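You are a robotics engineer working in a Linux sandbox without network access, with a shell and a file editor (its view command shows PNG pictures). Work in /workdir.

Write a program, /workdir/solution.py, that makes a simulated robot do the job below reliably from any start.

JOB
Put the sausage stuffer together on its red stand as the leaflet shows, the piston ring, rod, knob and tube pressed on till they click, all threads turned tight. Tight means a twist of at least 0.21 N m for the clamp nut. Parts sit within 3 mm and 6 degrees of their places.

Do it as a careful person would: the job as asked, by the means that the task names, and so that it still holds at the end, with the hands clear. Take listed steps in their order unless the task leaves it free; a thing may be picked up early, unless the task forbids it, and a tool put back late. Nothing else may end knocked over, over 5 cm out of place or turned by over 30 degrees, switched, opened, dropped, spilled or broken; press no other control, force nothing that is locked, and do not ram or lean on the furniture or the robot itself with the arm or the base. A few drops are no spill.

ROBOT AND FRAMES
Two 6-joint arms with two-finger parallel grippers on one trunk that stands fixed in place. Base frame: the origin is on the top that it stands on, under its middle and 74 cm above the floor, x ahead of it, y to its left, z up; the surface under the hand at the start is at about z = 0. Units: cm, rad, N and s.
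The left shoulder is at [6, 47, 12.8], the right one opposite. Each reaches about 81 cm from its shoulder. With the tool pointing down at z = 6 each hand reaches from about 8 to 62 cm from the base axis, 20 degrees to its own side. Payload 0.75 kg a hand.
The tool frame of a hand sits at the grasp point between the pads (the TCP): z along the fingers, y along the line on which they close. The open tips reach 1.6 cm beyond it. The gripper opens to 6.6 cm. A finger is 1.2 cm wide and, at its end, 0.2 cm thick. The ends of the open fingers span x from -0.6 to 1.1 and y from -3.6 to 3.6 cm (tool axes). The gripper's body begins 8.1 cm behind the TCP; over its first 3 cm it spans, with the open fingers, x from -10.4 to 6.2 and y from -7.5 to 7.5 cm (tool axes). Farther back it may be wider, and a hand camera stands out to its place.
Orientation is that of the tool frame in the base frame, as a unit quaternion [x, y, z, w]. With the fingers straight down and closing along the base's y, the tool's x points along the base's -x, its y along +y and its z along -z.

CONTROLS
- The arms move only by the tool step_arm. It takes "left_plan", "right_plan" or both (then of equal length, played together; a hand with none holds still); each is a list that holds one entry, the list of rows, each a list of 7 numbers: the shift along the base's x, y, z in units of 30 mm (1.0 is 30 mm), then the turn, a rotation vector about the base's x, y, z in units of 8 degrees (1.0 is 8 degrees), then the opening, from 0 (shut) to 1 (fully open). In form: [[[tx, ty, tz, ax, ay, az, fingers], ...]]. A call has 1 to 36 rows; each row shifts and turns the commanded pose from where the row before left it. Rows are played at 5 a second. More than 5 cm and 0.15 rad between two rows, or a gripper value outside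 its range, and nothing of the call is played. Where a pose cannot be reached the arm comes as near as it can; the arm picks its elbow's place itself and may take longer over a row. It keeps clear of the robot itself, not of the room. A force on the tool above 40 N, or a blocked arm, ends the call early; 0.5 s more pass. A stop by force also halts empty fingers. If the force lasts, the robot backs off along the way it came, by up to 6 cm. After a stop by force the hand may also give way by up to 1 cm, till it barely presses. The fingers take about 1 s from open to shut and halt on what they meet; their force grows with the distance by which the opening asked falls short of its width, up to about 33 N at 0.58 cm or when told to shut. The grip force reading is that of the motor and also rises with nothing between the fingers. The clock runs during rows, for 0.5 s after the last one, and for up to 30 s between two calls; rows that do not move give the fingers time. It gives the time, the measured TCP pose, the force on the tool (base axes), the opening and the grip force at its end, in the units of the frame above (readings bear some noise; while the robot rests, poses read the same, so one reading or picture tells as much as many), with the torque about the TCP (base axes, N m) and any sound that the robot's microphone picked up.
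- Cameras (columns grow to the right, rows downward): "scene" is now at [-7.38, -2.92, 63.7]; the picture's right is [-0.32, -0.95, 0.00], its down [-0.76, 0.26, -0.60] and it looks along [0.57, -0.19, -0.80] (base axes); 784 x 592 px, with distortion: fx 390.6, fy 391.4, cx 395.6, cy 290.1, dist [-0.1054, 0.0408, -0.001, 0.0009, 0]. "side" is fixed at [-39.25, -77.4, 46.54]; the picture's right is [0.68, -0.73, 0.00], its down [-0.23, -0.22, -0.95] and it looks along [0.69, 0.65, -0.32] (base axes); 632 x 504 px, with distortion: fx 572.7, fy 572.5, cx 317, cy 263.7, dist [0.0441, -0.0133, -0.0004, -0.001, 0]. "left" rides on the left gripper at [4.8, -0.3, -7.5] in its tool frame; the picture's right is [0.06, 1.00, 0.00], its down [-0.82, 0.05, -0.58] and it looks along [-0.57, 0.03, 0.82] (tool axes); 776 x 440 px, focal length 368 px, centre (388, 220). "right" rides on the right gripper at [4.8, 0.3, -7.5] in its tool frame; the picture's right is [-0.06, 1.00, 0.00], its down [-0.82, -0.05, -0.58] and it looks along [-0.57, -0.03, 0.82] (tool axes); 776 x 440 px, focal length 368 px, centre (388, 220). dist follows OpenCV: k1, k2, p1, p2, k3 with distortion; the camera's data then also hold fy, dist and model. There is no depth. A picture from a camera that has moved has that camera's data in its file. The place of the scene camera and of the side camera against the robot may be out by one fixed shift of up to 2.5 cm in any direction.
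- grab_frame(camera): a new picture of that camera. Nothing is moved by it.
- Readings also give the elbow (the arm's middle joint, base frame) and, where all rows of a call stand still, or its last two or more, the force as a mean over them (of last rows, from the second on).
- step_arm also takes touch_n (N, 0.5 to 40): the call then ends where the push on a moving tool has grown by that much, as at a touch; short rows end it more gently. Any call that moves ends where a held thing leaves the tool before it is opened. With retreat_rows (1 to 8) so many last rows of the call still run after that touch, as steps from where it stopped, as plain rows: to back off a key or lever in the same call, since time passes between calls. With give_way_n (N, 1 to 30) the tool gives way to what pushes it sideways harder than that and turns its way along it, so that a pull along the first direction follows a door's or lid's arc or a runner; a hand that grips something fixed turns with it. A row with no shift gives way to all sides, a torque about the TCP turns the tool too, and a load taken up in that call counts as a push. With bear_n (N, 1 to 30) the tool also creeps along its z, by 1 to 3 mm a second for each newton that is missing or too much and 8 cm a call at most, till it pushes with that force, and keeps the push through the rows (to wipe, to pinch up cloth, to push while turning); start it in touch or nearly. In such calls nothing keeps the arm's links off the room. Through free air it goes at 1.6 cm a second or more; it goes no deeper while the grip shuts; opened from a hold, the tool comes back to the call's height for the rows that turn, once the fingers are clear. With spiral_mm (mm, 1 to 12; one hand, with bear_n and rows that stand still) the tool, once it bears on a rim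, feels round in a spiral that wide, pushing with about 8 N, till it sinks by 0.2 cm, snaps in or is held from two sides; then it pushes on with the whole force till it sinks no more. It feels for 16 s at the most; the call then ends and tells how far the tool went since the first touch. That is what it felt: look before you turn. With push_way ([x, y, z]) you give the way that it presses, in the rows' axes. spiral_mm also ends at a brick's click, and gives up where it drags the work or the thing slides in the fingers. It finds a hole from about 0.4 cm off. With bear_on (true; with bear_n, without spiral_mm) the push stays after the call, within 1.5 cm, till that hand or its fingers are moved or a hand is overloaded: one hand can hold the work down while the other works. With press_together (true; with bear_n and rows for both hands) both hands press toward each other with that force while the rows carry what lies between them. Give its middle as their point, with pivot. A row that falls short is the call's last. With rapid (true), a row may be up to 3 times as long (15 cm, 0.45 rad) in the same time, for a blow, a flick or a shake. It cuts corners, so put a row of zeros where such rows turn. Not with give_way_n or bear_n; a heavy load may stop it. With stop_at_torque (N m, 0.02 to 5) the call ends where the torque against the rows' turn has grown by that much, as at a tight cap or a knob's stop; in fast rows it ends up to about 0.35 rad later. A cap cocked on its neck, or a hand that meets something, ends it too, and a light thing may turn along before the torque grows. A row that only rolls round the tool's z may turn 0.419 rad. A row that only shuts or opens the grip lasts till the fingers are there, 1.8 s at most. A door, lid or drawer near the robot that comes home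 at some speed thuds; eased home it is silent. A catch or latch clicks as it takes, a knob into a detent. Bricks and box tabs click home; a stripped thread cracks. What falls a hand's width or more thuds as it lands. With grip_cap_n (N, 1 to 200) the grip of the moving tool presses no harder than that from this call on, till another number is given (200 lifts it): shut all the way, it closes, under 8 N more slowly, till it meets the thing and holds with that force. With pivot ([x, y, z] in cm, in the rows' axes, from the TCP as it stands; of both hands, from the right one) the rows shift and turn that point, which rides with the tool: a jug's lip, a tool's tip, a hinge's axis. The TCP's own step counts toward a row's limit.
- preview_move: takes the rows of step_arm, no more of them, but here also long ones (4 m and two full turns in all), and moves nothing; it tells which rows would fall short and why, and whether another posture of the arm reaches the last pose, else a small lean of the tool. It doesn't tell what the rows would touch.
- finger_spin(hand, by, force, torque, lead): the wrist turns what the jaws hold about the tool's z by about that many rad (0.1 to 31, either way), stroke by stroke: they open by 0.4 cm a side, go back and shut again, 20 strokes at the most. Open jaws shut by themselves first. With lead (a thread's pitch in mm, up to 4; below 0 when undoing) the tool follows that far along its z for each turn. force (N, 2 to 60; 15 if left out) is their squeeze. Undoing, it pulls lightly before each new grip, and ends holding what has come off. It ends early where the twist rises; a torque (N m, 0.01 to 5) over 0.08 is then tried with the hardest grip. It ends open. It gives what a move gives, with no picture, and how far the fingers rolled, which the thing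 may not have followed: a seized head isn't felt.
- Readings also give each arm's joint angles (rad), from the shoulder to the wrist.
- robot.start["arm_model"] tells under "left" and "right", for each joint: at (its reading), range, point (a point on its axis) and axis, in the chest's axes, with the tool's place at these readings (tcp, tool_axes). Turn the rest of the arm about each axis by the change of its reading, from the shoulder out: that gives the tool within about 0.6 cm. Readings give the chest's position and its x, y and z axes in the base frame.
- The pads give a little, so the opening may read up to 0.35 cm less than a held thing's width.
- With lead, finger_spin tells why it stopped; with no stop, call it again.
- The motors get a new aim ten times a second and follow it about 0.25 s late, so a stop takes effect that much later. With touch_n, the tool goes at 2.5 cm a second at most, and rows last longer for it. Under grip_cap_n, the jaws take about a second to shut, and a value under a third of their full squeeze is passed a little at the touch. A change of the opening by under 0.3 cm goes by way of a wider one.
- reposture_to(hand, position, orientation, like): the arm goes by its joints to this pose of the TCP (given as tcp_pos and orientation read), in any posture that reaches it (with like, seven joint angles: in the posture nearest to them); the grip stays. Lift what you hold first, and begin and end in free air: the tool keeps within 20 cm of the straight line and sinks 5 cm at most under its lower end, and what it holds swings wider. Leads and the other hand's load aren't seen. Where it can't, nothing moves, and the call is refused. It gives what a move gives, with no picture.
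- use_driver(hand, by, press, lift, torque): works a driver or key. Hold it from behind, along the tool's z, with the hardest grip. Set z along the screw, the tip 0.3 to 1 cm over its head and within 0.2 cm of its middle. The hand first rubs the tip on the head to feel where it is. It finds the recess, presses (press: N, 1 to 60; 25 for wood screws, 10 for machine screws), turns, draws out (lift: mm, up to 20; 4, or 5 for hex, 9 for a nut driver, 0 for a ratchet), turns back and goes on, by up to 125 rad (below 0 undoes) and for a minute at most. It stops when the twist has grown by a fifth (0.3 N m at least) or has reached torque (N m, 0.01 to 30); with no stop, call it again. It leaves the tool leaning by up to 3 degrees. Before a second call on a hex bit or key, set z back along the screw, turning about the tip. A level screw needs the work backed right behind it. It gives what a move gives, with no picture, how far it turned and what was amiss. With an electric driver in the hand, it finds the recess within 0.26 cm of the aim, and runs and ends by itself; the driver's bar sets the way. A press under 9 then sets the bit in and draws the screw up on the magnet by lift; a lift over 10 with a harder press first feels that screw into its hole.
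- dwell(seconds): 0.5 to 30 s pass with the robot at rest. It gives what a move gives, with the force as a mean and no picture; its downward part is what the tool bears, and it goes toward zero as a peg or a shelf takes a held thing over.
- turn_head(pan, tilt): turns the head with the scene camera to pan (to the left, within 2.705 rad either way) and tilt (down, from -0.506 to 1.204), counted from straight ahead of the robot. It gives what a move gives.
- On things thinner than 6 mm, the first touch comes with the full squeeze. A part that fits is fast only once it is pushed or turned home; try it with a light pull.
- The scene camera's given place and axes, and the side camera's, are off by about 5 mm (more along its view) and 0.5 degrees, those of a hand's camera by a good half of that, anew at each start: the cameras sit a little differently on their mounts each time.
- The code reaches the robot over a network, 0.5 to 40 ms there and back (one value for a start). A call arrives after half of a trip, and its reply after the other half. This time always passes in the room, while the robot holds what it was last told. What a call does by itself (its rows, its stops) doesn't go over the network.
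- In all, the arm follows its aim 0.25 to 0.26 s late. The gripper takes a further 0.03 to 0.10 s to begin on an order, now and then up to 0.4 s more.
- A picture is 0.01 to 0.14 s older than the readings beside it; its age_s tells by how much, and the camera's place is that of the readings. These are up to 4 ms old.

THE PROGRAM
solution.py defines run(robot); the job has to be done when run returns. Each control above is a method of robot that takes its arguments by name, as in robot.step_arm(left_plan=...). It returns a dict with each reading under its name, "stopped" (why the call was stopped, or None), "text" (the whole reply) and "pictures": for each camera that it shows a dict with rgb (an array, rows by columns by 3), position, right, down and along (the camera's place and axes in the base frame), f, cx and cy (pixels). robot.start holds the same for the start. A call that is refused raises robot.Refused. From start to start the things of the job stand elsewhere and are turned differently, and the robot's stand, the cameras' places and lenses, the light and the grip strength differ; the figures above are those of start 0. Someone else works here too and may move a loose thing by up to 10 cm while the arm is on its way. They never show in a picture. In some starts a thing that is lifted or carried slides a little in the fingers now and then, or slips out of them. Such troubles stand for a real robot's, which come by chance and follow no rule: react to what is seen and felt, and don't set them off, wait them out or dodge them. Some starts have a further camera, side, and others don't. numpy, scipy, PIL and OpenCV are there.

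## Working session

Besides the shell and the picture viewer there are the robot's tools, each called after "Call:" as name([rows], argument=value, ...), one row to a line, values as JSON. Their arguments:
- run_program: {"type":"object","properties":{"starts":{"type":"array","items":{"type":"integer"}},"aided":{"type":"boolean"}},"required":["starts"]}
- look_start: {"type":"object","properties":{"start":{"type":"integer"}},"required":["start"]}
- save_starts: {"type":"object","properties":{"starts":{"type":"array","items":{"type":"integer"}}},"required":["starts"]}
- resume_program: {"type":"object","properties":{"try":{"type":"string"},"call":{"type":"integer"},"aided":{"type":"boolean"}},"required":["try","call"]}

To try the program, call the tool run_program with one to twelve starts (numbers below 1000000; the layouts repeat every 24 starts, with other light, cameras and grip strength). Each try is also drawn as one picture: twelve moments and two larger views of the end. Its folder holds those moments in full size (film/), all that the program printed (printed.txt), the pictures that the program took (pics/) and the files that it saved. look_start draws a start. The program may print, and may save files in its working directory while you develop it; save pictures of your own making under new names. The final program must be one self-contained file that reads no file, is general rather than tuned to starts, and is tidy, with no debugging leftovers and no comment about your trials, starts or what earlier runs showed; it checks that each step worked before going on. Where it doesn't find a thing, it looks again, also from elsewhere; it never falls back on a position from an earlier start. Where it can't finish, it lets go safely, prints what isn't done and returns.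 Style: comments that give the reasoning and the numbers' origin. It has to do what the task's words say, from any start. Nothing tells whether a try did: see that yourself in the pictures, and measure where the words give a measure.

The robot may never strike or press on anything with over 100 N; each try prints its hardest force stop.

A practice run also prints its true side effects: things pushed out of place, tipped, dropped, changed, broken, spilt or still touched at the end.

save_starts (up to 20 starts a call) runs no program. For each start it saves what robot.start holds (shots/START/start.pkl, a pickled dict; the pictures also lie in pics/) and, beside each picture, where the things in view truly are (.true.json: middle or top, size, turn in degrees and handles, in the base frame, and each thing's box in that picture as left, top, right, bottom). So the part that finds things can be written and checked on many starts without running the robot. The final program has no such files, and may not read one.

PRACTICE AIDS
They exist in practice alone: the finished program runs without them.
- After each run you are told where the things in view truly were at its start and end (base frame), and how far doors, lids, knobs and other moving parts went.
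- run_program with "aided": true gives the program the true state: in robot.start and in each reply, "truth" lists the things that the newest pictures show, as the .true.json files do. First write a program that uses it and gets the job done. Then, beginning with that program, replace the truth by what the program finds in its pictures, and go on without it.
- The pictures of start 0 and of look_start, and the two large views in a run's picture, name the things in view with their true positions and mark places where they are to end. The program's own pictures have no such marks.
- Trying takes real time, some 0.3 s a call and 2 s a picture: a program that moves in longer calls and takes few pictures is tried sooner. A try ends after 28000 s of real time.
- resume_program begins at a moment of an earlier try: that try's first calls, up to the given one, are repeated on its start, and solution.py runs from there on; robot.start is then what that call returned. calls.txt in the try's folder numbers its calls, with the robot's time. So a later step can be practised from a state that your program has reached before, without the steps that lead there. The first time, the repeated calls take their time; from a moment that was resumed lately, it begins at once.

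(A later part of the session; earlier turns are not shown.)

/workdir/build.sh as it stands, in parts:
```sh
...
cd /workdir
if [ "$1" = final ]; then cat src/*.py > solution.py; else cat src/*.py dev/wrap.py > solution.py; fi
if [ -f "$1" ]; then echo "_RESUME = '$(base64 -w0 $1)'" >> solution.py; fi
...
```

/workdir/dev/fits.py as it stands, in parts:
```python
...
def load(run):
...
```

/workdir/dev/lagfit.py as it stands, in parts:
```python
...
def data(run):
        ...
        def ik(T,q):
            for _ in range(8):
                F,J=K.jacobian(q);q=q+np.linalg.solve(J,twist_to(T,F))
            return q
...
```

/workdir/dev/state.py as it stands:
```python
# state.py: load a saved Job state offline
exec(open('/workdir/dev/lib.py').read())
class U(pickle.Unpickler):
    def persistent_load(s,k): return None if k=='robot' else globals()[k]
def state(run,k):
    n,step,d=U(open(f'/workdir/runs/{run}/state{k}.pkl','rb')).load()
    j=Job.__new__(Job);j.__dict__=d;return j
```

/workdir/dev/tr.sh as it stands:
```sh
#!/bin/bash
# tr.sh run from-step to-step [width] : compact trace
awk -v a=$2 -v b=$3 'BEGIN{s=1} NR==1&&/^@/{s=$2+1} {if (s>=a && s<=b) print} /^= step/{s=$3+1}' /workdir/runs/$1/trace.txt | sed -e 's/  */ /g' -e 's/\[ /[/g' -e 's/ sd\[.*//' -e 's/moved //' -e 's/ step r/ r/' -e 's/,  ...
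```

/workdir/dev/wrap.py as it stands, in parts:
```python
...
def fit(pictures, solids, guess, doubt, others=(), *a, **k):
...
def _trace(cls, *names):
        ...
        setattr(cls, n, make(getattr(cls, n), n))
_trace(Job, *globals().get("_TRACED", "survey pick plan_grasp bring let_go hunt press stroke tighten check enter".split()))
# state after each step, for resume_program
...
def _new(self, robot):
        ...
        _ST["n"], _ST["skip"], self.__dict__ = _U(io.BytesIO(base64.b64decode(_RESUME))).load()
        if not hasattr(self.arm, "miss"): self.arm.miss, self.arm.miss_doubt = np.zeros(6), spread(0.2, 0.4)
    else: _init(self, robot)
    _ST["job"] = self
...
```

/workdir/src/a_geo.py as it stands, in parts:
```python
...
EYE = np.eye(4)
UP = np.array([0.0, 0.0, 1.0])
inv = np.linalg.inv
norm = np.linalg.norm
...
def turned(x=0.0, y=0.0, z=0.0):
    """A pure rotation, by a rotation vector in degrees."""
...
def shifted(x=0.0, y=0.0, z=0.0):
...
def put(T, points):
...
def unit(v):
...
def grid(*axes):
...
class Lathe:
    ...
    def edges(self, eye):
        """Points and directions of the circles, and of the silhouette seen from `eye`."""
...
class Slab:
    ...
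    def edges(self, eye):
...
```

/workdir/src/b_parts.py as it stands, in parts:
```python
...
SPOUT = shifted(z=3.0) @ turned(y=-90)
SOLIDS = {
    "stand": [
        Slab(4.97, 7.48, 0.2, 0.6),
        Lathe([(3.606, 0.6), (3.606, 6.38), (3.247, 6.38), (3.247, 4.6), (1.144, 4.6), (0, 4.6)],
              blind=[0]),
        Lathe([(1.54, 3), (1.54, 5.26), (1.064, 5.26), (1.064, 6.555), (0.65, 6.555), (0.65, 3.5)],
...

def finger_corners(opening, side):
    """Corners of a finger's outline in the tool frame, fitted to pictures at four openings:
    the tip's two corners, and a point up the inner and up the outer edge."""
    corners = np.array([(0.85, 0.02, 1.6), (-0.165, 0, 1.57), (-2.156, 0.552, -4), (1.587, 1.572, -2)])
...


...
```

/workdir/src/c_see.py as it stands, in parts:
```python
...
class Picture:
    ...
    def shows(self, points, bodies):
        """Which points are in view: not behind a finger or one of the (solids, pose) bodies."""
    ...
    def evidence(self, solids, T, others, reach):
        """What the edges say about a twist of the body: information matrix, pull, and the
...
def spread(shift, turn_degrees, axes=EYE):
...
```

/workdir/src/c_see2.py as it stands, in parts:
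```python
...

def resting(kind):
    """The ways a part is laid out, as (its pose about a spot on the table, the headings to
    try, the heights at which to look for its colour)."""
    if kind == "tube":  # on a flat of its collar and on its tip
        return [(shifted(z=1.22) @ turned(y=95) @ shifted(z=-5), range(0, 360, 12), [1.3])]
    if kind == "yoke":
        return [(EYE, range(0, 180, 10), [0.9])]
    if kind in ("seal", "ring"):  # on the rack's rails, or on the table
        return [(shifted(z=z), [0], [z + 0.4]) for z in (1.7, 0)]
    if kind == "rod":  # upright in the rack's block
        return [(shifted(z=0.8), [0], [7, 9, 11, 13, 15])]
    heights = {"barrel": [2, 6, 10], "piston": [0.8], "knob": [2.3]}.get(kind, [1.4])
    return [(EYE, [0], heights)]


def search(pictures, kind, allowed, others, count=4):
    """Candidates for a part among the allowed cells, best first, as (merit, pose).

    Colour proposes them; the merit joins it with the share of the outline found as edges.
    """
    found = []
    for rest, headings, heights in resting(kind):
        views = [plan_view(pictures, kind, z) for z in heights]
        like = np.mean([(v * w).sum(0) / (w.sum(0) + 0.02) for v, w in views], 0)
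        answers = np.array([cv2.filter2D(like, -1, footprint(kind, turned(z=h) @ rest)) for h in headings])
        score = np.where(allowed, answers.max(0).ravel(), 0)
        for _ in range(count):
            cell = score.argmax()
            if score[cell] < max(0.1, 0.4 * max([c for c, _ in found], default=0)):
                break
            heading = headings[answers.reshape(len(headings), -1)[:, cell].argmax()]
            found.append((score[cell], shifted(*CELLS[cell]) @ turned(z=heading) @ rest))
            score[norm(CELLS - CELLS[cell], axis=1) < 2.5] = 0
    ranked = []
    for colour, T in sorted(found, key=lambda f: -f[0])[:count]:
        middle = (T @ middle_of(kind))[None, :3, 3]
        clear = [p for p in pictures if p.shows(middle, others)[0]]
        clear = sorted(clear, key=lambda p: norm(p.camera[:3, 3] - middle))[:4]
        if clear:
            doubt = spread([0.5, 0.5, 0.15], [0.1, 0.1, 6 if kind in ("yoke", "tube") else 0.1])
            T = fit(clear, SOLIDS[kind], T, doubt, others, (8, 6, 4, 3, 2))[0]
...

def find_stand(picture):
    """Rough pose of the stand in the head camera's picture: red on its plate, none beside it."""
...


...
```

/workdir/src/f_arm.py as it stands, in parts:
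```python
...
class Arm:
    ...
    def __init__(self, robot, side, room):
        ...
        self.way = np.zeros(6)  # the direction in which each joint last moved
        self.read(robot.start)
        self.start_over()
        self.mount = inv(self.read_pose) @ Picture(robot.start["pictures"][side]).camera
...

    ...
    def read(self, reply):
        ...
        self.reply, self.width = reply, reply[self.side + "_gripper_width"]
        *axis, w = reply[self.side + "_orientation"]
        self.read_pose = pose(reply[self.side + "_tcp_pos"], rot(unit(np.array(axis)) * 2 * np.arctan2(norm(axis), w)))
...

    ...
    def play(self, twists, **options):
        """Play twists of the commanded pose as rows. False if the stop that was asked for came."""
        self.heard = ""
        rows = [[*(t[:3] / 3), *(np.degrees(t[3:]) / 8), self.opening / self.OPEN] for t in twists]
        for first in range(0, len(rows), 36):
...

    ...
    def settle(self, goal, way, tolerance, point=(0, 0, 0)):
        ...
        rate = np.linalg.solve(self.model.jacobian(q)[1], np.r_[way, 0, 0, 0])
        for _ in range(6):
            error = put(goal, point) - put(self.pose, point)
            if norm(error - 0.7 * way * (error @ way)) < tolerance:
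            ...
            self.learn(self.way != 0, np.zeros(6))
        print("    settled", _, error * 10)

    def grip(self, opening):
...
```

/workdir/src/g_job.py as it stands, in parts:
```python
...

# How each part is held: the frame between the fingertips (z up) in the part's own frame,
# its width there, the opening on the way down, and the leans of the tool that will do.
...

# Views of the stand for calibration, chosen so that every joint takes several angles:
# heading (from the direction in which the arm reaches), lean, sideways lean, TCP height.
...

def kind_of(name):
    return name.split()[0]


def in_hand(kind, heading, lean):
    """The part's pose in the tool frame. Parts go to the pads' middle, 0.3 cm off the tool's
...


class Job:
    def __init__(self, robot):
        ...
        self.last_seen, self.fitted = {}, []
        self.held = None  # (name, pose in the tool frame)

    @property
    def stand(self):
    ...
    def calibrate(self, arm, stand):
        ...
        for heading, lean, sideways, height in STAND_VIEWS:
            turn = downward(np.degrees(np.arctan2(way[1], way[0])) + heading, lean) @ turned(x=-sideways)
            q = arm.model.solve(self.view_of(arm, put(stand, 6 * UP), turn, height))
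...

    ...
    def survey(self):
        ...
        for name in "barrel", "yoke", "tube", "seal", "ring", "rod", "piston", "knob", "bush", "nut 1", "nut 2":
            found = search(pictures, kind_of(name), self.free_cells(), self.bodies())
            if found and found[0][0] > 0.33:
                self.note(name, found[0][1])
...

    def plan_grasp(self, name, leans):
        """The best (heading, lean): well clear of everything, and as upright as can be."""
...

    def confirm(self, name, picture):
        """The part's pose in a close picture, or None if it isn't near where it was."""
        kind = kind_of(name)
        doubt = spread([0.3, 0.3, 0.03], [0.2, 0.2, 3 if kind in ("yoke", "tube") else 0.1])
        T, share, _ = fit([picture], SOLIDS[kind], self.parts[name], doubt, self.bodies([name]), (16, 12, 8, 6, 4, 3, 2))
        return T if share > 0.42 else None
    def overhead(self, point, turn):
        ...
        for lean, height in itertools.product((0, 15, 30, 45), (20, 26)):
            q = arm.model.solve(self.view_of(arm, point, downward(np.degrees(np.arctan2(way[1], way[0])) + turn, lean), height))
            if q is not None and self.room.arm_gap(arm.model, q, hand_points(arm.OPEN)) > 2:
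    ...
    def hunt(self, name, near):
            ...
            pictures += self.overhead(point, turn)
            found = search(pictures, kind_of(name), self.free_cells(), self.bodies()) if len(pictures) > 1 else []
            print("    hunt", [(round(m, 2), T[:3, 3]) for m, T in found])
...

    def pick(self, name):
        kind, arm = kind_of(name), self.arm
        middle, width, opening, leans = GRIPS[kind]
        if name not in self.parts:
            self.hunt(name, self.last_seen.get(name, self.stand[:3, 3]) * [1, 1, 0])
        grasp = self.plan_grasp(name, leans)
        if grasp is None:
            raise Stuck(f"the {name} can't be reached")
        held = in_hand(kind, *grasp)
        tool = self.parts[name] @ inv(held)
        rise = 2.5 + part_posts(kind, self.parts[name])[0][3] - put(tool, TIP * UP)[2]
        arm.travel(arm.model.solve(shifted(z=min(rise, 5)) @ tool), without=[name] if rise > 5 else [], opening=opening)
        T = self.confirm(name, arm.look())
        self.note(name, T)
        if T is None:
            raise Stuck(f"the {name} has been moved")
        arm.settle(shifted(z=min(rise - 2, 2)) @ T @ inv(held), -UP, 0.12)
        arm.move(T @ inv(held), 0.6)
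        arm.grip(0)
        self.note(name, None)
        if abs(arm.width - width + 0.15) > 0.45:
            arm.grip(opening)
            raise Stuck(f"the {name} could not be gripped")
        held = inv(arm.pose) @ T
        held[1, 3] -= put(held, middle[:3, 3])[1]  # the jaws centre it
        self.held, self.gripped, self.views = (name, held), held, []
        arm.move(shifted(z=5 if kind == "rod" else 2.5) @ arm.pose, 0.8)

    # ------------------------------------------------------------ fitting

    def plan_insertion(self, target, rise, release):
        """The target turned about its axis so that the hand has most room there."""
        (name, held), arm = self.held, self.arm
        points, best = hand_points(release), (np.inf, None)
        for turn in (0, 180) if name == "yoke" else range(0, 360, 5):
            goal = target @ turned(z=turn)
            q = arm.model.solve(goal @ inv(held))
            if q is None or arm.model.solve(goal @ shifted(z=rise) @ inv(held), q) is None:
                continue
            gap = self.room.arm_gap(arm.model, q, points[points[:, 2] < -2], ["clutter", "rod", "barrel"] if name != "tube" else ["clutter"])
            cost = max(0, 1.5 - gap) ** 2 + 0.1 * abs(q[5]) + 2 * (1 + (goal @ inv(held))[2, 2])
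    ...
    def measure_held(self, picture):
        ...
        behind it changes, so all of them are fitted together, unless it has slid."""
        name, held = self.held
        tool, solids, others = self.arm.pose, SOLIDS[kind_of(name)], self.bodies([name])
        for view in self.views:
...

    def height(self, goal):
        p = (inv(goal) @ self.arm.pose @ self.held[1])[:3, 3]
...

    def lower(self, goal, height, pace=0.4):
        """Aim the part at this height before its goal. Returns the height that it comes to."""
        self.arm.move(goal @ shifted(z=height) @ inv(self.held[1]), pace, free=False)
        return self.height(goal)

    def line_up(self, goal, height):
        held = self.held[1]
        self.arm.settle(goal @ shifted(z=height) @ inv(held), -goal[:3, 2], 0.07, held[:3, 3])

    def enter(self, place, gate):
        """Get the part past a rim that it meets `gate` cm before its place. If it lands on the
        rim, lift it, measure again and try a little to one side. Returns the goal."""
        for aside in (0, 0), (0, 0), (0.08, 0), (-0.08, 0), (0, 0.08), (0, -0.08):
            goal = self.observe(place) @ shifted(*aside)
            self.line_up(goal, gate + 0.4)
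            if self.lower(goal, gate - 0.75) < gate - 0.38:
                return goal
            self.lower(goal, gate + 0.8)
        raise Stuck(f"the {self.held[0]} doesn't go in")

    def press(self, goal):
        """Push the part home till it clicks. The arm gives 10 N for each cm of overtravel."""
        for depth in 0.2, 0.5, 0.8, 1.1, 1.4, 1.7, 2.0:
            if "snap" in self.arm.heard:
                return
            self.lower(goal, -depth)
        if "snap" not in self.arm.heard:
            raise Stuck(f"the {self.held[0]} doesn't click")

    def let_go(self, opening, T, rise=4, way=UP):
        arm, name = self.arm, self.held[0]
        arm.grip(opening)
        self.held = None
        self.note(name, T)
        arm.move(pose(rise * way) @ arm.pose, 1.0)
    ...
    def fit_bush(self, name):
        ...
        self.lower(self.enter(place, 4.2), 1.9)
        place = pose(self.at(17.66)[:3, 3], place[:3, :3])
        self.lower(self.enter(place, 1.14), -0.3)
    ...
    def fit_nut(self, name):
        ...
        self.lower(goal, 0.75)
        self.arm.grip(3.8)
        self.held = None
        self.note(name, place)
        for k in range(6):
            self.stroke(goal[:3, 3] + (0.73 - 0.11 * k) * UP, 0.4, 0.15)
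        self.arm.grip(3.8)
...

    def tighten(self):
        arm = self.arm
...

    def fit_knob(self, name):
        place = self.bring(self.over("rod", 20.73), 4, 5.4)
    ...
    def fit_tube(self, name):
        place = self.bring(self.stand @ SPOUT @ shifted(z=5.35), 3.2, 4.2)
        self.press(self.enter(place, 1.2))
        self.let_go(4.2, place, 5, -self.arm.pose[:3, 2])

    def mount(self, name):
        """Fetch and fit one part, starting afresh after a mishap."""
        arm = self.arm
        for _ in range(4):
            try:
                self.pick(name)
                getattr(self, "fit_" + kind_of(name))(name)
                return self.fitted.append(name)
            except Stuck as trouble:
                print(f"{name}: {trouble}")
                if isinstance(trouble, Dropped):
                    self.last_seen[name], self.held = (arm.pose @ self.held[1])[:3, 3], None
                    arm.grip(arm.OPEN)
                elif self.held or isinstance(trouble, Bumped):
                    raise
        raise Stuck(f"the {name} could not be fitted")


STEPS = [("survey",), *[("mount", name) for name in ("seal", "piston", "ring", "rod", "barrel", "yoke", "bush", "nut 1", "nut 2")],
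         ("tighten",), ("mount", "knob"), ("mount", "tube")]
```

```bash
cd /workdir; cat > dev/descent.py <<'E'
exec(open('/workdir/dev/state.py').read())
import re
rows=[]
for run in sys.argv[1:]:
    L={e['n']:e for e in pickle.load(open(f'runs/{run}/log.pkl','rb'))['log']};M=state(run,1).arm.model;A=state(run,1).arm
    T=open(f'runs/{run}/trace.txt').read().split('\n');cur=''
    for i,l in enumerate(T):
        if l.startswith('> pick'): cur=l.split("'")[1]
        if l.strip().startswith('settled') and T[i+2].strip().startswith('height'):
            n=int(T[i+1].split()[0][1:]);P=[]
            for k in n-1,n:
                A.read(L[k]['r']);P.append((A.pose,A.q,L[k]['aim']))
            d=P[1][0][:3,3]-P[0][0][:3,3];r=unit(P[0][0][:2,3]-M.points[0,:2])
            e=np.array(l.split('[')[1][:-1].split(),float)
            dq=P[1][1]-P[0][1];da=P[1][2]-P[0][2]
            print(run[4:],f'{cur:7}','settled err r,t',np.round([-e[:2]@r,-np.cross(np.r_[r,0],np.r_[e[:2],0])[2]],1),'descent r,t,z mm',(10*np.array([d[:2]@r,np.cross(np.r_[r,0],d)[2],d[2]])).round(1),'dq',(dq*1e3).round(0),'daim-dq',((da-dq)*1e3).round(0))
E
python dev/descent.py 020_start0 020_start1 020_start3 020_start4 020_start7 020_start9
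```

```text
start0 seal    settled err r,t [ 1.4 -0.3] descent r,t,z mm [ 0.   0.1 -4.3] dq [  0.   6.   8.   0. -13.   0.] daim-dq [-0.  1.  0. -0. -1. -0.]
start0 piston  settled err r,t [ 0.4 -0.3] descent r,t,z mm [-0.3 -0.4 -6.7] dq [ -0.   3.  19.  -2. -30.   3.] daim-dq [ 0.  4. -4.  2.  4. -2.]
start0 ring    settled err r,t [ 0.4 -0. ] descent r,t,z mm [ 0.6  0.3 -5.8] dq [  1.   6.  12.   0. -24.  -0.] daim-dq [ -1.   8.   7.  -0. -10.  -0.]
start0 ring    settled err r,t [0.5 1.4] descent r,t,z mm [ 0.3  0.7 -5.3] dq [  1.   7.  11.   3. -21.  -1.] daim-dq [ -1.  10.   8.  -3. -14.   9.]
start1 seal    settled err r,t [-0.4 -0.4] descent r,t,z mm [ 0.8 -0.3 -3.2] dq [ -0.   6.   3.  -1. -10.   6.] daim-dq [ 0. -0.  5.  1. -4. -5.]
start1 piston  settled err r,t [ 0.1 -0.9] descent r,t,z mm [-0.2 -0.2 -4.6] dq [ -0.   5.   9.  -0. -14.   2.] daim-dq [ 0.  3.  4.  0. -8. -1.]
start1 ring    settled err r,t [0.5 0.2] descent r,t,z mm [ 0.5 -0.1 -5.8] dq [ -0.   3.  17.  -0. -30.  -2.] daim-dq [-4. 12.  2. -0. -3.  3.]
start1 ring    settled err r,t [0.3 0.1] descent r,t,z mm [ 0.6  0.3 -4.9] dq [ -1.   7.  10.   4. -21.  -0.] daim-dq [ -4.  10.   8.   4. -14.  -9.]
start3 seal    settled err r,t [-0.3 -0.1] descent r,t,z mm [ 0.6 -0.3 -6. ] dq [ -2.   9.   9.   3. -19.  -3.] daim-dq [ 2. -2. -0. -2.  3.  2.]
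start3 piston  settled err r,t [0.8 0.1] descent r,t,z mm [-0.6 -0.1 -5.4] dq [ -2.   5.  12.   3. -18.  -1.] daim-dq [ 1.  4.  1. -3. -5.  1.]
start3 ring    settled err r,t [-0.  -1.1] descent r,t,z mm [  0.5   0.8 -11.9] dq [  2.  17.  19.   1. -37.  -2.] daim-dq [-2. -0. -0. -0.  2.  1.]
start3 rod     settled err r,t [-0.3 -0.4] descent r,t,z mm [ -0.7  -0.2 -12.5] dq [ -2.   1.  40.   3. -42.  -2.] daim-dq [ 2.  3. -7. -3.  5. -6.]
start3 barrel  settled err r,t [-0.6  0.6] descent r,t,z mm [  0.1  -0.6 -10.3] dq [ -1.   7.  27.   3. -36.  -4.] daim-dq [ 1.  2.  2.  1. -2. -4.]
start3 yoke    settled err r,t [ 0.3 -0.1] descent r,t,z mm [-0.3 -0.  -8.8] dq [ -0.  -2.  32.   0. -28.   6.] daim-dq [-0. -0.  0.  7. -2.  3.]
start3 yoke    settled err r,t [-0.3  0.2] descent r,t,z mm [-0.6 -1.  -9.1] dq [ -3.  -2.  33.   0. -30.  -0.] daim-dq [ 2.  1.  6. -0. -9.  9.]
start3 bush    settled err r,t [0.  0.3] descent r,t,z mm [  0.    0.  -10.5] dq [  0.  -4.  40.  -0. -37.   2.] daim-dq [-0.  0.  3. -0. -3.  7.]
start3 bush    settled err r,t [-0.3  0.5] descent r,t,z mm [ -0.2  -0.5 -11.1] dq [ -1.  -3.  40.  -1. -42.   0.] daim-dq [ 1.  3. -3.  1.  2.  0.]
start3 nut 1   settled err r,t [-0.5 -0.2] descent r,t,z mm [  0.1   0.2 -10.9] dq [  1.  -2.  39.  -1. -40.  -6.] daim-dq [-1.  2. -2.  1.  2. -1.]
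start3 nut 2   settled err r,t [ 1.8 -0.3] descent r,t,z mm [-0.4  1.8 -8.3] dq [  5. -12.  45.  -2. -44.  -0.] daim-dq [ 0. 12. -5.  1.  6. 10.]
start3 knob    settled err r,t [0.5 0.2] descent r,t,z mm [  0.2  -0.1 -10.3] dq [ -3.  -1.  35.   5. -31.  -3.] daim-dq [ 2. -2.  7.  3. -7.  1.]
start4 seal    settled err r,t [-0.6  0.1] descent r,t,z mm [ 0.7  0.2 -5. ] dq [  1.   8.   6.  -0. -15.   0.] daim-dq [-0. -1.  1. -0.  2.  0.]
start4 piston  settled err r,t [-0.3  0.2] descent r,t,z mm [ 0.7 -0.1 -5.6] dq [ -0.   8.   8.   0. -18.  -2.] daim-dq [ 0.  2.  4.  1. -4.  1.]
start4 ring    settled err r,t [ 0.5 -0.1] descent r,t,z mm [-1.1 -0.1 -9.7] dq [  3.  11.  19.  -7. -28.   5.] daim-dq [-2.  5. -0. -1. -6.  6.]
start7 seal    settled err r,t [-0.   0.6] descent r,t,z mm [ 0.4 -0.5 -5.8] dq [ -1.   9.   7.   0. -16.  -0.] daim-dq [ 1. -2. -1. -6.  3.  0.]
start7 piston  settled err r,t [-0.4 -0.1] descent r,t,z mm [ 0.3 -0.2 -4.1] dq [ -1.   5.   8.   2. -14.  -2.] daim-dq [ 1.  4.  4. -1. -6. 10.]
start7 ring    settled err r,t [-0.4  0.5] descent r,t,z mm [  0.5  -0.8 -11.7] dq [ -3.  17.  17.   2. -35.  -6.] daim-dq [ 2. -1.  1. -2. -0.  6.]
start7 rod     settled err r,t [ 0.4 -0.1] descent r,t,z mm [ -0.4  -0.1 -10.1] dq [  1.   3.  30.  -2. -32.   4.] daim-dq [-1.  1.  3.  2. -4.  4.]
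start7 barrel  settled err r,t [-0.6 -0.2] descent r,t,z mm [ -0.4   0.6 -11.9] dq [  1.   9.  31.   7. -40.  -9.] daim-dq [ 3.  1. -3. -1.  1. -1.]
start7 yoke    settled err r,t [-0.4  0.2] descent r,t,z mm [  0.4  -0.9 -10.5] dq [ -1.  -0.  36.  -3. -35.   4.] daim-dq [ 1. 38. -5.  3.  5.  5.]
start7 yoke    settled err r,t [-0.2 -0.2] descent r,t,z mm [  0.3   0.3 -13.6] dq [  3.   1.  44.  -5. -44.   0.] daim-dq [-3. -1. 12.  5. -5. -7.]
start7 bush    settled err r,t [-0.1 -0.4] descent r,t,z mm [ -0.2   0.9 -11.3] dq [  3.  -5.  44.  -2. -40.   0.] daim-dq [-3.  1. -1.  2.  0.  0.]
start7 bush    settled err r,t [0.2 0.3] descent r,t,z mm [-0.6  0.  -2.9] dq [  1. -20.  36.  -3. -42.  -4.] daim-dq [-1. 20.  1.  3.  4.  4.]
start7 bush    settled err r,t [-0.1 -0.2] descent r,t,z mm [-0.7 -0.3 -2.6] dq [ -1. -14.  27.  -0. -30.  -1.] daim-dq [ 1. 14.  9. -1. -6.  1.]
start7 bush    settled err r,t [0.1 0.4] descent r,t,z mm [ 0.2  0.  -3.7] dq [  1.  -7.  22.  -1. -26.   5.] daim-dq [ -5.   7.  14.   5. -11.  -5.]
start7 bush    settled err r,t [-0.3  0.2] descent r,t,z mm [  0.    0.4 -11.9] dq [ -0.   4.  35.   2. -33.   4.] daim-dq [ -4.  -3.  20.   4. -15.  -3.]
start7 nut 1   settled err r,t [-0.3 -0.2] descent r,t,z mm [  0.4   0.3 -13.7] dq [  1.   1.  44.  -0. -44.  -3.] daim-dq [-1. -1. -5.  6.  5. -4.]
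start7 nut 2   settled err r,t [0.5 0.2] descent r,t,z mm [ -0.2  -0.8 -10.1] dq [ -3.  -6.  43.   2. -40.  -2.] daim-dq [ 2.  4. -2.  5.  2.  1.]
start7 knob    settled err r,t [0.4 0.4] descent r,t,z mm [ -0.7  -0.3 -11.9] dq [ -2.  -8.  50.   2. -43.  -0.] daim-dq [-2.  3. -6. -2.  3. -8.]
start9 seal    settled err r,t [-0.2 -0.6] descent r,t,z mm [-0.   0.8 -4.4] dq [  2.   5.   9.   1. -16.  -0.] daim-dq [-2.  1. -2.  5.  2. -8.]
start9 piston  settled err r,t [ 0.4 -0. ] descent r,t,z mm [-0.1 -0.9 -5.2] dq [ -3.   7.   9.   2. -15.  -5.] daim-dq [ 3.  3.  5. -1. -8.  5.]
start9 ring    settled err r,t [-0.6 -0.2] descent r,t,z mm [ -0.3  -0.1 -11.6] dq [ -0.  14.  22.  -0. -37.   0.] daim-dq [ 0.  2. -3. -0.  2. -0.]
```

```bash
cd /workdir; dev/tr.sh 020_start7 7 8 170 | grep -v -e "fit loose" -e settled | sed -n '22,200p' | grep -v "^ #[0-9]* t[0-9.]* r4 " | tail -52
```

```text
> enter [4.2]
 #140 pic truth [(bush [-0.02 0.05 24.8] 0 -178.0) (believed [0.04 0.05 24.81])]
 fit firm bush share 0.87 mm[-0.52 -0.53 1.43] deg[-0.35 0.32 -0.01] at[0.03 0.06 23.81] axis[0.38 0.01]
 fit sight_stand stand share 1.00 mm[-0.5 -0.39 -0.16] deg[-0.05 0.06 0.01] at[-0.05 -0.04 -0.02] axis[0.06 0.05]
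 #141 t206.9 r2 p[31.02 -15.75 25.1] F[10.8 11.8 6.5] Mz0.04 q6 -0.031 w2.91 g27.7 
 #142 t208.0 r3 p[30.93 -15.71 23.97] F[10.9 11.1 5.0] Mz0.05 q6 -0.031 w2.91 g27.5 
 height [-0.05 0. 3.38]
 height [0.01 0.03 1.84]
> enter [1.14]
 #144 pic truth [(bush [-0.02 0.05 20.5] 0 -179.0) (believed [0.02 0.04 20.48])]
 fit firm bush share 0.84 mm[-0.67 -0.55 1.65] deg[-0.2 0.63 -0.02] at[0. 0.04 19.5 ] axis[0.31 -0.27]
 fit sight_stand stand share 0.91 mm[-0.2 -0.28 0.02] deg[-0.01 0.04 -0. ] at[-0.02 -0.03 0. ] axis[0.04 0.01]
 #145 t210.4 r1 p[30.97 -15.72 22.1] F[9.5 11.7 5.1] Mz-0.01 q6 -0.026 w2.91 g27.6 
 #146 t211.5 r3 p[30.92 -15.76 21.81] F[7.8 10.5 11.0] Mz-0.07 q6 -0.03 w2.91 g28.2 
 height [-0. 0.04 1.22]
 #147 t212.5 r2 p[30.96 -15.76 22.41] F[-8.5 -11.1 -7.1] Mz0.05 q6 -0.028 w2.91 g28.4 
 height [-0. -0.02 1.83]
 #148 pic truth [(bush [-0.02 -0.05 20.5] 1 -178.0) (believed [-0.02 -0.04 20.49])]
 fit firm bush share 0.92 mm[-0.75 -0.54 1.69] deg[-0.2 0.83 -0.03] at[-0.02 -0.04 19.5 ] axis[-0.02 0.2 ]
 fit sight_stand stand share 0.95 mm[-0.17 -0.64 -0.12] deg[-0.06 0.04 -0.01] at[-0.02 -0.06 -0.01] axis[0.04 0.06]
 #149 t213.4 r1 p[30.94 -15.75 21.84] F[2.0 1.7 5.0] Mz0.04 q6 -0.024 w2.91 g27.6 
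 #151 t215.9 r3 p[30.97 -15.87 21.68] F[7.4 8.9 9.3] Mz-0.02 q6 -0.026 w2.91 g27.8 
 height [0.02 -0.05 1.12]
 #152 t217.0 r3 p[31.08 -15.82 22.47] F[-7.0 -10.4 -6.2] Mz-0.04 q6 -0.03 w2.91 g27.9 
 height [0.11 -0.04 1.91]
 #153 pic truth [(bush [0.08 -0.15 20.6] 1 -178.0) (believed [0.11 -0.1 20.56])]
 fit firm bush share 0.90 mm[-0.77 -0.5 1.64] deg[-0.14 0.96 -0.03] at[0.1 -0.1 19.55] axis[0.1 0.13]
 fit sight_stand stand share 0.91 mm[-0.33 -0.49 -0.13] deg[-0.05 0.06 0.01] at[-0.03 -0.05 -0.01] axis[0.06 0.05]
 #154 t218.0 r1 p[31.02 -15.74 21.92] F[2.1 1.4 5.9] Mz0.04 q6 -0.028 w2.91 g28.5 
 #155 t219.2 r3 p[31.01 -15.72 21.54] F[5.0 6.3 20.0] Mz0.01 q6 -0.023 w2.91 g27.5 
 height [-0. 0.07 0.98]
 #156 t220.3 r3 p[30.97 -15.77 22.47] F[-8.6 -9.7 -7.4] Mz-0.01 q6 -0.028 w2.91 g27.7 
 height [-0.09 -0.01 1.91]
 #157 pic truth [(bush [-0.02 -0.05 20.7] 3 -178.0) (believed [-0.02 -0.04 20.55])]
 fit firm bush share 0.90 mm[-0.69 -0.39 1.6 ] deg[0.12 0.69 -0.02] at[-0.01 -0.03 19.55] axis[-0.11 -0.05]
 fit sight_stand stand share 0.96 mm[-0.42 -0.81 -0.27] deg[-0.09 0.07 -0.02] at[-0.04 -0.08 -0.03] axis[0.07 0.09]
 #158 t221.3 r1 p[30.87 -15.73 22.04] F[-7.9 -10.5 -7.7] Mz0.01 q6 -0.023 w2.91 g28.0 
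 #159 t222.4 r3 p[30.84 -15.71 20.84] F[1.7 1.3 4.8] Mz0.0 q6 -0.019 w2.91 g28.4 
 height [-0.08 0.01 0.37]
 #160 t223.4 r2 p[30.88 -15.59 20.52] F[4.7 7.2 17.5] Mz0.0 q6 -0.021 w2.91 g28.3 
 height [-0.06 0.14 0.04]
> let_go [4 5]
 #161 t224.3 r2 p[30.9 -15.64 20.57] F[1.8 1.7 0.6] Mz0.04 q6 -0.021 w4.0 g0.0 
 #162 t226.0 r6 p[30.85 -15.58 25.54] F[-8.9 -10.8 -7.8] Mz-0.07 q6 -0.024 w4.0 g0.1 
 #163 pic truth [(bush [-0.02 -0.05 18.7] 0 -178.0)]
> check [bush]
 fit sight_stand stand share 0.95 mm[-0.59 -0.34 -0.1 ] deg[0.01 0.14 -0.02] at[-0.06 -0.03 -0.01] axis[0.14 -0.01]
 fit check bush share 0.81 mm[-0.2 -0.13 1. ] deg[0.15 -0.16 -0. ] at[-0.04 -0.05 17.75] axis[-0.02 -0.17]
> check [rod]
 fit sight_stand stand share 0.95 mm[-0.59 -0.34 -0.1 ] deg[0.01 0.14 -0.02] at[-0.06 -0.03 -0.01] axis[0.14 -0.01]
 fit check rod share 0.72 mm[-0.41 -0.62 0.32] deg[-0.03 -0.04 0. ] at[-0.05 -0.06 6.94] axis[0.22 0.01]
= step 8 mount (bush,) done at call 163
```

```bash
cd /workdir; cp -r src /tmp/src_020; python - <<'E'
import re
p='src/g_job.py';s=open(p).read()
a=s.index('# How each part is held');b=s.index('# Views of the stand')
s=s[:a]+'''# Where a part can be held: the height on its axis that goes between the pads (0.5 cm from
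# the fingertips), its width there, and the opening on the way down.
GRIPS = {
    "seal": [(0.65, 5.98, 6.6)],
    "piston": [(2.6, 2.22, 4.2)],
    "ring": [(0.85, 5.17, 6.6)],
    "rod": [(9.5, 1.2, 3.6)],
    "barrel": [(9.5, 6.0, 6.6)],
    "yoke": [(0.85, 3.9, 5.6)],
    "bush": [(1.8, 3.0, 4.6)],
    "nut": [(1.15, 2.88, 4.4)],
    "knob": [(2.15, 4.35, 6.0)],
    "tube": [(1.0, 3.05, 4.8), (5, 1.7, 3.2), (8, 1.6, 3.2)],
}
# The leans of the fingers against a part's axis (degrees) at which it can be put in: best,
# least and most. The rings are thin, so the fingertips' corners would land first; the barrel
# must leave its lower end in view; the tube goes on from the side, below the yoke.
LEANS = dict.fromkeys(GRIPS, (0, -50, 50)) | {
    "seal": (0, -10, 10), "ring": (0, -10, 10), "barrel": (20, 15, 60), "tube": (-55, -70, -50)}

'''+s[b:]
a=s.index('def in_hand(');b=s.index('class Job:')
s=s[:a]+'''def grasps(kind):
    """The ways to hold a part, the handiest first, as (cost, its pose in the tool frame, grip).
    Parts go to the pads' middle, 0.3 cm off the tool's axis; nuts go on the axis."""
    (best, least, most), ways = LEANS[kind], []
    pad, body = shifted(0 if kind == "nut" else 0.3, 0, TIP - 0.5), part_points(kind)
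    for (k, grip), lean in itertools.product(enumerate(GRIPS[kind]), range(-135, 136, 5)):
        x, y, z = put(pad @ inv(shifted(z=grip[0]) @ downward(90, lean)), body).T
        if z.min() < -7 or (kind != "yoke" and (np.abs(y) > grip[2] / 2)[(z < TIP) & (np.abs(x) < 1.5)].any()):
            continue  # the part would meet the palm, or a wider stretch of it the fingers
        beyond = max(least - lean, lean - most, 0)
        cost = 0.2 * k + 0.04 * abs(lean - best) + (2 + 0.1 * beyond if beyond else 0)
        ways += [(cost, pad @ inv(shifted(z=grip[0]) @ downward(heading, lean)), grip)
                 for heading in range(0, 360, 180 if kind == "yoke" else 15)]
    return sorted(ways, key=lambda way: way[0])


'''+s[b:]
a=s.index('    def plan_grasp(');b=s.index('    def confirm(')
s=s[:a]+'''    def rise(self, name, tool):
        """How far above this tool pose the fingertips are well clear of the part."""
        return 2.5 + self.room.posts[name][0][3] - put(tool, TIP * UP)[2]

    def plan_grasp(self, name):
        """The best way to hold a part where it lies: handy, and well clear of everything."""
        arm, T, best = self.arm, self.parts[name], (np.inf,)
        on_rack = put(T, part_points(kind_of(name)))[:, 2].min() > 0.5
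        for cost, held, grip in grasps(kind_of(name)):
            tool, points = T @ inv(held), hand_points(grip[2])
            cost += 2 * abs(tool[2, 1])
            if cost >= best[0] or abs(tool[2, 1]) > 0.3 or put(tool, points)[:, 2].min() < 0.1:
                continue
            q = arm.model.solve(tool)
            if q is None or arm.model.solve(shifted(z=self.rise(name, tool)) @ tool, q) is None:
                continue
            gap = self.room.arm_gap(arm.model, q, points, (name, "clutter"))
            soft = gap if on_rack else self.room.arm_gap(arm.model, q, points, (name,))
            cost += 3 * max(0, 1.5 - gap) ** 2 + 0.7 * np.clip(0.8 - soft, 0, 1.5) + 0.1 * abs(q[5])
            if gap > 0.3 and cost < best[0]:
                best = cost, held, grip
        if len(best) == 1:
            raise Stuck(f"the {name} can't be reached")
        return best[1:]

'''+s[b:]
s=s.replace('''        doubt = spread([0.3, 0.3, 0.03], [0.2, 0.2, 3 if kind in ("yoke", "tube") else 0.1])
        T, share, _ = fit([picture], SOLIDS[kind], self.parts[name], doubt, self.bodies([name]), (16, 12, 8, 6, 4, 3, 2))''','''        doubt = spread([0.3, 0.3, 0.03], [0.2, 0.2, 3])
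        T, share, _ = fit([picture], SOLIDS[kind], self.parts[name], doubt, self.bodies([name]), (16, 12, 8, 6, 4, 3, 2))''')
a=s.index('    def pick(');b=s.index('    # ------------------------------------------------------------ fitting')
s=s[:a]+'''    def pick(self, name):
        arm = self.arm
        if name not in self.parts:
            self.hunt(name, self.last_seen.get(name, self.stand[:3, 3]) * [1, 1, 0])
        held, (z, width, opening) = self.plan_grasp(name)
        tool = self.parts[name] @ inv(held)
        rise = self.rise(name, tool)
        arm.travel(arm.model.solve(shifted(z=rise) @ tool), opening=opening)
        T = self.confirm(name, arm.look())
        self.note(name, T)
        if T is None:
            raise Stuck(f"the {name} has been moved")
        arm.settle(shifted(z=rise - 2) @ T @ inv(held), -UP, 0.12)
        arm.move(T @ inv(held), 0.6)
        arm.grip(0)
        self.note(name, None)
        if abs(arm.width - width + 0.15) > 0.45:  # the pads give by about 0.15 cm
            arm.grip(opening)
            raise Stuck(f"the {name} could not be gripped")
        held = inv(arm.pose) @ T
        held[1, 3] -= put(held, z * UP)[1]  # the jaws centre it
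        self.held, self.gripped, self.views, self.opening = (name, held), held, [], opening
        arm.move(shifted(z=5 if name == "rod" else 2.5) @ arm.pose, 0.8)

    def plan_rest(self):
        """A free place on the table for the held part, from which it can be picked up as needed:
        upright if the hand allows, else with its top towards the arm."""
        (name, held), arm = self.held, self.arm
        kind, points, shoulder = kind_of(name), hand_points(self.opening), arm.model.points[0]
        spots = grid(np.arange(14, 46, 3), np.arange(-36, 4, 3), [0])
        spots = spots[np.argsort(np.abs(norm(spots - shoulder, axis=1) - 42))]
        for rest in resting(kind)[name in ("rod", "tube"):]:
            rest = min((rest @ turned(z=spin) for spin in range(0, 360, 3)), key=lambda R: (R @ inv(held))[2, 2])
            if put(rest @ inv(held), points)[:, 2].min() < 0:
                continue
            for spot, turn in itertools.product(spots, (180, 135, 225, 90, 270, 0)):
                T = shifted(*spot) @ turned(z=bearing(spot - shoulder) + turn) @ rest
                if self.room.gap(put(T, part_points(kind))) > 3 and (q := arm.model.solve(T @ inv(held))) is not None:
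                    if self.room.arm_gap(arm.model, q, points[points[:, 2] < 0], ["clutter"]) > min(4, put(T @ inv(held), HAND_BODY)[:, 2].min() - 0.2):
                        return T
        return None

    def lay_down(self):
        """Put the held part on the table, if the way it is held allows that."""
        (name, held), arm, T = self.held, self.arm, self.plan_rest()
        if T is not None:
            arm.travel(arm.model.solve(shifted(z=4) @ T @ inv(held)), [put(held, part_points(kind_of(name)))])
            arm.move(T @ inv(held), 0.6, free=False)
            arm.grip(self.opening)
            self.held = None
            self.note(name, T)
            arm.move(shifted(z=self.rise(name, arm.pose)) @ arm.pose, 1.0)

'''+s[b:]
s=s.replace('''        points, best = hand_points(release), (np.inf, None)
        for turn in''','''        points, best = hand_points(release), (np.inf, None)
        _, least, most = LEANS[kind_of(name)]
        if not least - 3 - 10 * (name == "ring") < np.degrees(np.arctan2(-held[0, 2], -held[2, 2])) < most + 10:
            raise Stuck(f"the {name} needs another grip")
        for turn in''')
a=s.index('    def height(');b=s.index('    def let_go(')
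s=s[:a]+'''    def lower(self, goal, height, pace=0.4):
        """Aim the part at this height before its goal. Returns the height that it comes to."""
        self.arm.move(goal @ shifted(z=height) @ inv(self.held[1]), pace, free=False)
        return (inv(goal) @ self.arm.pose @ self.held[1])[2, 3]

    def line_up(self, goal, height):
        held = self.held[1]
        self.arm.settle(goal @ shifted(z=height) @ inv(held), -goal[:3, 2], 0.055, held[:3, 3])

    def enter(self, place, gate):
        """Get the part past a rim that it meets `gate` cm before its place. If it lands on the
        rim, lift it, measure again and try ever farther to the sides. Returns the goal."""
        for k in range(14):
            aside = 0.035 * np.sqrt(max(k - 1, 0)) * np.array([np.cos(2.4 * k), np.sin(2.4 * k)])
            goal = self.observe(place) @ shifted(*aside)
            self.line_up(goal, gate + 0.4)
            if self.lower(goal, gate - 0.85) < gate - 0.52 or "snap" in self.arm.heard:
                return goal
            self.lower(goal, gate + 1)
        raise Stuck(f"the {self.held[0]} doesn't go in")

    def press(self, goal):
        """Push the part home till it clicks, with 30 N at the most. The arm gives 10 to 20 N
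        for each cm of overtravel."""
        arm = self.arm
        for depth in np.arange(0.2, 2.1, 0.3):
            if "snap" in arm.heard or arm.force @ goal[:3, 2] > 30:
                break
            self.lower(goal, -depth)
        if "snap" not in arm.heard:
            self.lower(goal, 2.5)
            raise Stuck(f"the {self.held[0]} doesn't click")

'''+s[b:]
s=s.replace('''        name, held = self.held
        place = self.plan_insertion''','''        (name, held), arm.heard = self.held, ""
        place = self.plan_insertion''')
s=s.replace('place = pose(self.at(17.66)[:3, 3], place[:3, :3])','place = pose(self.over("yoke", 17.66)[:3, 3], place[:3, :3])')
a=s.index('    def tighten(');b=s.index('    def fit_knob(')
s=s[:a]+'''    def wrench(self, nut):
        """Turn a nut till the twist rises, and on in small steps. Returns the greatest twist read."""
        arm, twist = self.arm, 0
        for _ in range(8):
            if not self.stroke(nut, 0.12, 0.3, 4):
                for _ in range(8):
                    arm.roll(0.035, 0.04)
                    twist = max(twist, arm.twist)
                    if twist > TWIST:
                        return twist
        return twist

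    def tighten(self):
        """One nut alone only rocks the yoke on the barrel, so the first is taken twice."""
        arm = self.arm
        for name in "nut 2", "nut 1", "nut 2":
            place = self.parts[name]
            arm.travel(self.upright(place[:3, 3] + 4 * UP, 0), opening=3.8)
            twist = self.wrench((self.sight_stand(arm.look()) @ place)[:3, 3])
            arm.grip(3.8)
            arm.move(shifted(z=4) @ arm.pose, 1.0)
            self.check(name, arm.look())
            if twist < TWIST - 0.08:
                raise Stuck(f"{name} doesn't come tight")

'''+s[b:]
s=s.replace('''        self.arm.grip(3.8)
        self.arm.move(shifted(z=4) @ self.arm.pose, 1.0)

    def upright''','''        self.arm.grip(3.8)
        self.arm.move(shifted(z=4) @ self.arm.pose, 1.0)
        self.check(name, self.arm.look())

    def upright''')
s=s.replace('''        place = self.bring(self.stand @ SPOUT @ shifted(z=5.35), 3.2, 4.2)
        self.press(self.enter(place, 1.2))
        self.let_go(4.2, place, 5, -self.arm.pose[:3, 2])''','''        place = self.bring(self.stand @ SPOUT @ shifted(z=5.35), 3.2, self.opening)
        self.press(self.enter(place, 1.2))
        self.let_go(self.opening, place, 5, -self.arm.pose[:3, 2])''')
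a=s.index('    def mount(');b=s.index('STEPS = ')
s=s[:a]+'''    def mount(self, name):
        """Fetch and fit one part. After a mishap it gets a fresh grip."""
        arm = self.arm
        for _ in range(7):
            try:
                if self.held:
                    self.lay_down()
                if not self.held:
                    self.pick(name)
                getattr(self, "fit_" + kind_of(name))(name)
                return self.fitted.append(name)
            except Stuck as trouble:
                print(f"{name}: {trouble}")
                if isinstance(trouble, Dropped) and self.held:
                    self.last_seen[name], self.held = (arm.pose @ self.held[1])[:3, 3], None
                    arm.grip(arm.OPEN)
        raise Stuck(f"the {name} could not be fitted")

    def park(self):
        """The open hand goes back to where it began, high above the table."""
        self.arm.travel(self.home, opening=self.arm.OPEN)


'''+s[b:]
s=s.replace('("mount", "knob"), ("mount", "tube")]','("mount", "knob"), ("mount", "tube"), ("park",)]')
s=s.replace('''        self.held = None  # (name, pose in the tool frame)
''','''        self.held = None  # (name, pose in the tool frame)
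        self.home = self.arm.q
''')
s=s.replace('''def kind_of(name):''','''# The twist to read at a tight nut: the 0.21 N m asked for, up to 0.1 of friction in the wrist,
# and a margin. The fingers slip at about 0.5.
TWIST = 0.4


def bearing(way):
    return np.degrees(np.arctan2(way[1], way[0]))


def kind_of(name):''')
s=s.replace('np.degrees(np.arctan2(way[1], way[0])) + heading','bearing(way) + heading').replace('np.degrees(np.arctan2(way[1], way[0])) + turn','bearing(way) + turn')
s=s.replace('found = search(pictures, kind_of(name), self.free_cells(), self.bodies())\n','found = search(pictures, kind_of(name), laid_out(kind_of(name)), self.free_cells(), self.bodies())\n')
s=s.replace('found = search(pictures, kind_of(name), self.free_cells(), self.bodies()) if len','found = search(pictures, kind_of(name), laid_out(kind_of(name)) + resting(kind_of(name)), self.free_cells(), self.bodies()) if len')
open(p,'w').write(s)

p='src/f_arm.py';s=open(p).read()
s=s.replace('''        self.heard = ""
        rows''','''        rows''')
s=s.replace('''        self.read(robot.start)
''','''        self.heard = ""  # all sounds since this was last cleared
        self.read(robot.start)
''')
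s=s.replace('''        *axis, w = reply''','''        self.force, self.twist = np.array(reply[self.side + "_force"]), reply[self.side + "_ft_torque"][2]
        *axis, w = reply''')
s=s.replace('''        for _ in range(6):
            error''','''        for _ in range(8):
            error''')
s=s.replace('''        print("    settled", _, error * 10)\n''','')
open(p,'w').write(s)

p='src/c_see2.py';s=open(p).read()
a=s.index('def resting(');b=s.index('def find_stand(')
s=s[:a]+'''def resting(kind):
    """The poses in which a part can rest on the table, its middle over the origin: on its
    underside first, then on each other long edge of its outline's hull, its top towards x."""
    if kind == "yoke":
        return [EYE]
    outline, poses = SOLIDS[kind][0].outline, []
    hull = cv2.convexHull(np.float32(np.vstack([outline, outline * [-1, 1]])))[:, 0]
    for a, b in zip(hull, np.roll(hull, -1, axis=0)):
        if norm(b - a) > 0.8 and a[0] + b[0] >= 0:
            T = turned(y=np.degrees(abs(np.arctan2(b[1] - a[1], b[0] - a[0])))) @ inv(middle_of(kind))
            poses.append(shifted(z=-put(T, [a[0], 0, a[1]])[2]) @ T)
    return [T for T in sorted(poses, key=lambda T: -T[2, 2]) if T[2, 2] > -0.1 or kind not in SYMMETRIC]


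def laid_out(kind):
    """How a part lies at the start: the rod in the rack's block, the rings on its rails, and
    the tube on its collar and tip."""
    if kind == "tube":
        return [T for T in resting(kind) if -0.2 < T[2, 2] < -0.05]
    return [shifted(z={"rod": 0.8, "seal": 1.7, "ring": 1.7}.get(kind, 0))]


def colour_heights(kind, rest):
    """The heights at which a resting part's colour is looked for."""
    if rest[2, 2] > 0.99 and kind in ("rod", "barrel", "piston", "knob"):
        return {"rod": [7, 9, 11, 13, 15], "barrel": [2, 6, 10], "piston": [0.8], "knob": [2.3]}[kind]
    z = put(rest, part_points(kind))[:, 2]
    return [0.25 * z.min() + 0.75 * z.max() if abs(rest[2, 2]) > 0.99 else z.mean()]


def search(pictures, kind, rests, allowed, others, count=4):
    """Candidates for a part among the allowed cells, best first, as (merit, pose).

    Colour proposes them; the merit joins it with the share of the outline found as edges.
    """
    found = []
    for rest in rests:
        headings = range(0, 360, 12) if kind == "yoke" or abs(rest[2, 2]) < 0.99 else [0]
        views = [plan_view(pictures, kind, z) for z in colour_heights(kind, rest)]
        like = np.mean([(v * w).sum(0) / (w.sum(0) + 0.02) for v, w in views], 0)
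        answers = np.array([cv2.filter2D(like, -1, footprint(kind, turned(z=h) @ rest)) for h in headings])
        score = np.where(allowed, answers.max(0).ravel(), 0)
        for _ in range(count):
            cell = score.argmax()
            if score[cell] < max(0.1, 0.4 * max([c for c, _ in found], default=0)):
                break
            heading = headings[answers.reshape(len(headings), -1)[:, cell].argmax()]
            found.append((score[cell], shifted(*CELLS[cell]) @ turned(z=heading) @ rest))
            score[norm(CELLS - CELLS[cell], axis=1) < 2.5] = 0
    ranked = []
    for colour, T in sorted(found, key=lambda f: -f[0])[:count * len(rests)]:
        middle = (T @ middle_of(kind))[None, :3, 3]
        clear = [p for p in pictures if p.shows(middle, others)[0]]
        clear = sorted(clear, key=lambda p: norm(p.camera[:3, 3] - middle))[:4]
        if clear:
            T = fit(clear, SOLIDS[kind], T, spread([0.5, 0.5, 0.1], [0.1, 0.1, 6]), others, (8, 6, 4, 3, 2))[0]
            share = np.mean([p.evidence(SOLIDS[kind], T, others, 2)[2] for p in clear])
            ranked.append((share * np.sqrt(colour), T))
    return sorted(ranked, key=lambda f: -f[0])


'''+s[b:]
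open(p,'w').write(s)
p='src/b_parts.py';s=open(p).read()
s=s.replace('''

def finger_corners''','''SYMMETRIC = "seal", "ring", "rod", "barrel", "yoke"  # the same either way up


def finger_corners''')
open(p,'w').write(s)

p='dev/wrap.py';s=open(p).read()
s=s.replace('''_trace(Job, *globals()''','''_lower, _settle = Job.lower, Arm.settle
def _lower2(self, goal, *a):
    r = _lower(self, goal, *a); H = self.arm.pose @ self.held[1]
    print(f"    lower to {a[0]:.2f}: {r:.2f} aside(base) {(H[:3, 3] - put(goal, r * UP)) * 10}"); return r
def _settle2(self, goal, way, tol, point=(0, 0, 0)):
    _settle(self, goal, way, tol, point); print("    settled", (put(self.pose, point) - put(goal, point)) * 10)
Job.lower, Arm.settle = _lower2, _settle2
_trace(Job, *globals()''')
s=s.replace('"survey pick plan_grasp bring let_go hunt press stroke tighten check enter"','"survey pick bring let_go hunt press wrench tighten check enter lay_down measure_held"')
s=s.replace('''        if not hasattr(self.arm, "miss"): self.arm.miss, self.arm.miss_doubt = np.zeros(6), spread(0.2, 0.4)
''','''        self.arm.read(robot.start)
        if not hasattr(self, "home"): self.home = np.array([0.625, -0.225, 1.4, 0, 1.97, 0.62])
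''')
open(p,'w').write(s)
E
python - <<'E'
exec(open('/workdir/dev/state.py').read())
for k in GRIPS:
    print(k,[(round(float(np.degrees(np.arccos(T[2,2])))),T[:3,3].round(2).tolist(),round(float(put(T,part_points(k))[:,2].min()),2)) for T in resting(k)],[colour_heights(k,T) for T in laid_out(k)], sorted({round(float(np.degrees(np.arctan2(-h[0,2],-h[2,2])))) for _,h,g in grasps(k)})[::54] , len(grasps(k)))
E
```

```text
seal [(0, [0.0, 0.0, 0.0], 0.0)] [[np.float64(2.075)]] [-135, 135] 1320
piston [(0, [0.0, 0.0, 0.0], 0.0), (90, [-1.7, 0.0, 2.61], -0.0), (120, [-1.47, 0.0, 2.68], -0.0), (180, [-0.0, 0.0, 3.4], 0.0)] [[0.8]] [-55] 816
ring [(0, [0.0, 0.0, 0.0], 0.0)] [[np.float64(2.2249999999999996)]] [-135, 135] 1320
rod [(0, [0.0, 0.0, 0.0], 0.0), (90, [-7.5, 0.0, 0.6], 0.09)] [[7, 9, 11, 13, 15]] [-135, 135] 1320
barrel [(0, [0.0, 0.0, 0.0], 0.0), (90, [-6.25, 0.0, 3.0], 0.0)] [[2, 6, 10]] [-125] 1224
yoke [(0, [0.0, 0.0, 0.0], 0.0)] [[np.float64(0.8999999999999999)]] [-135, 135] 110
bush [(0, [0.0, 0.0, 0.0], 0.0), (62, [-0.88, 0.0, 0.8], -0.0), (90, [-1.0, 0.0, 1.5], 0.0), (180, [-0.0, 0.0, 2.0], 0.0)] [[np.float64(1.5)]] [-135, 135] 1320
nut [(0, [0.0, 0.0, 0.0], 0.0), (43, [-0.54, 0.0, 0.57], -0.0), (90, [-0.8, 0.0, 1.44], 0.01), (180, [-0.0, 0.0, 1.6], 0.0)] [[np.float64(1.2000000000000002)]] [-135, 135] 1320
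knob [(0, [0.0, 0.0, 0.0], 0.0), (63, [-1.49, 0.0, 1.22], 0.0), (90, [-1.68, 0.0, 2.17], -0.0), (151, [-0.81, 0.0, 3.37], 0.01), (177, [-0.08, 0.0, 3.35], 0.59)] [[2.3]] [-135, 135] 1320
tube [(0, [0.0, 0.0, 0.0], 0.0), (90, [-5.0, 0.0, 1.58], 0.0), (95, [-4.98, 0.0, 1.72], 0.01), (180, [-0.0, 0.0, 10.0], 0.0)] [[np.float64(1.3837844726442492)]] [-135, 135] 3648
```

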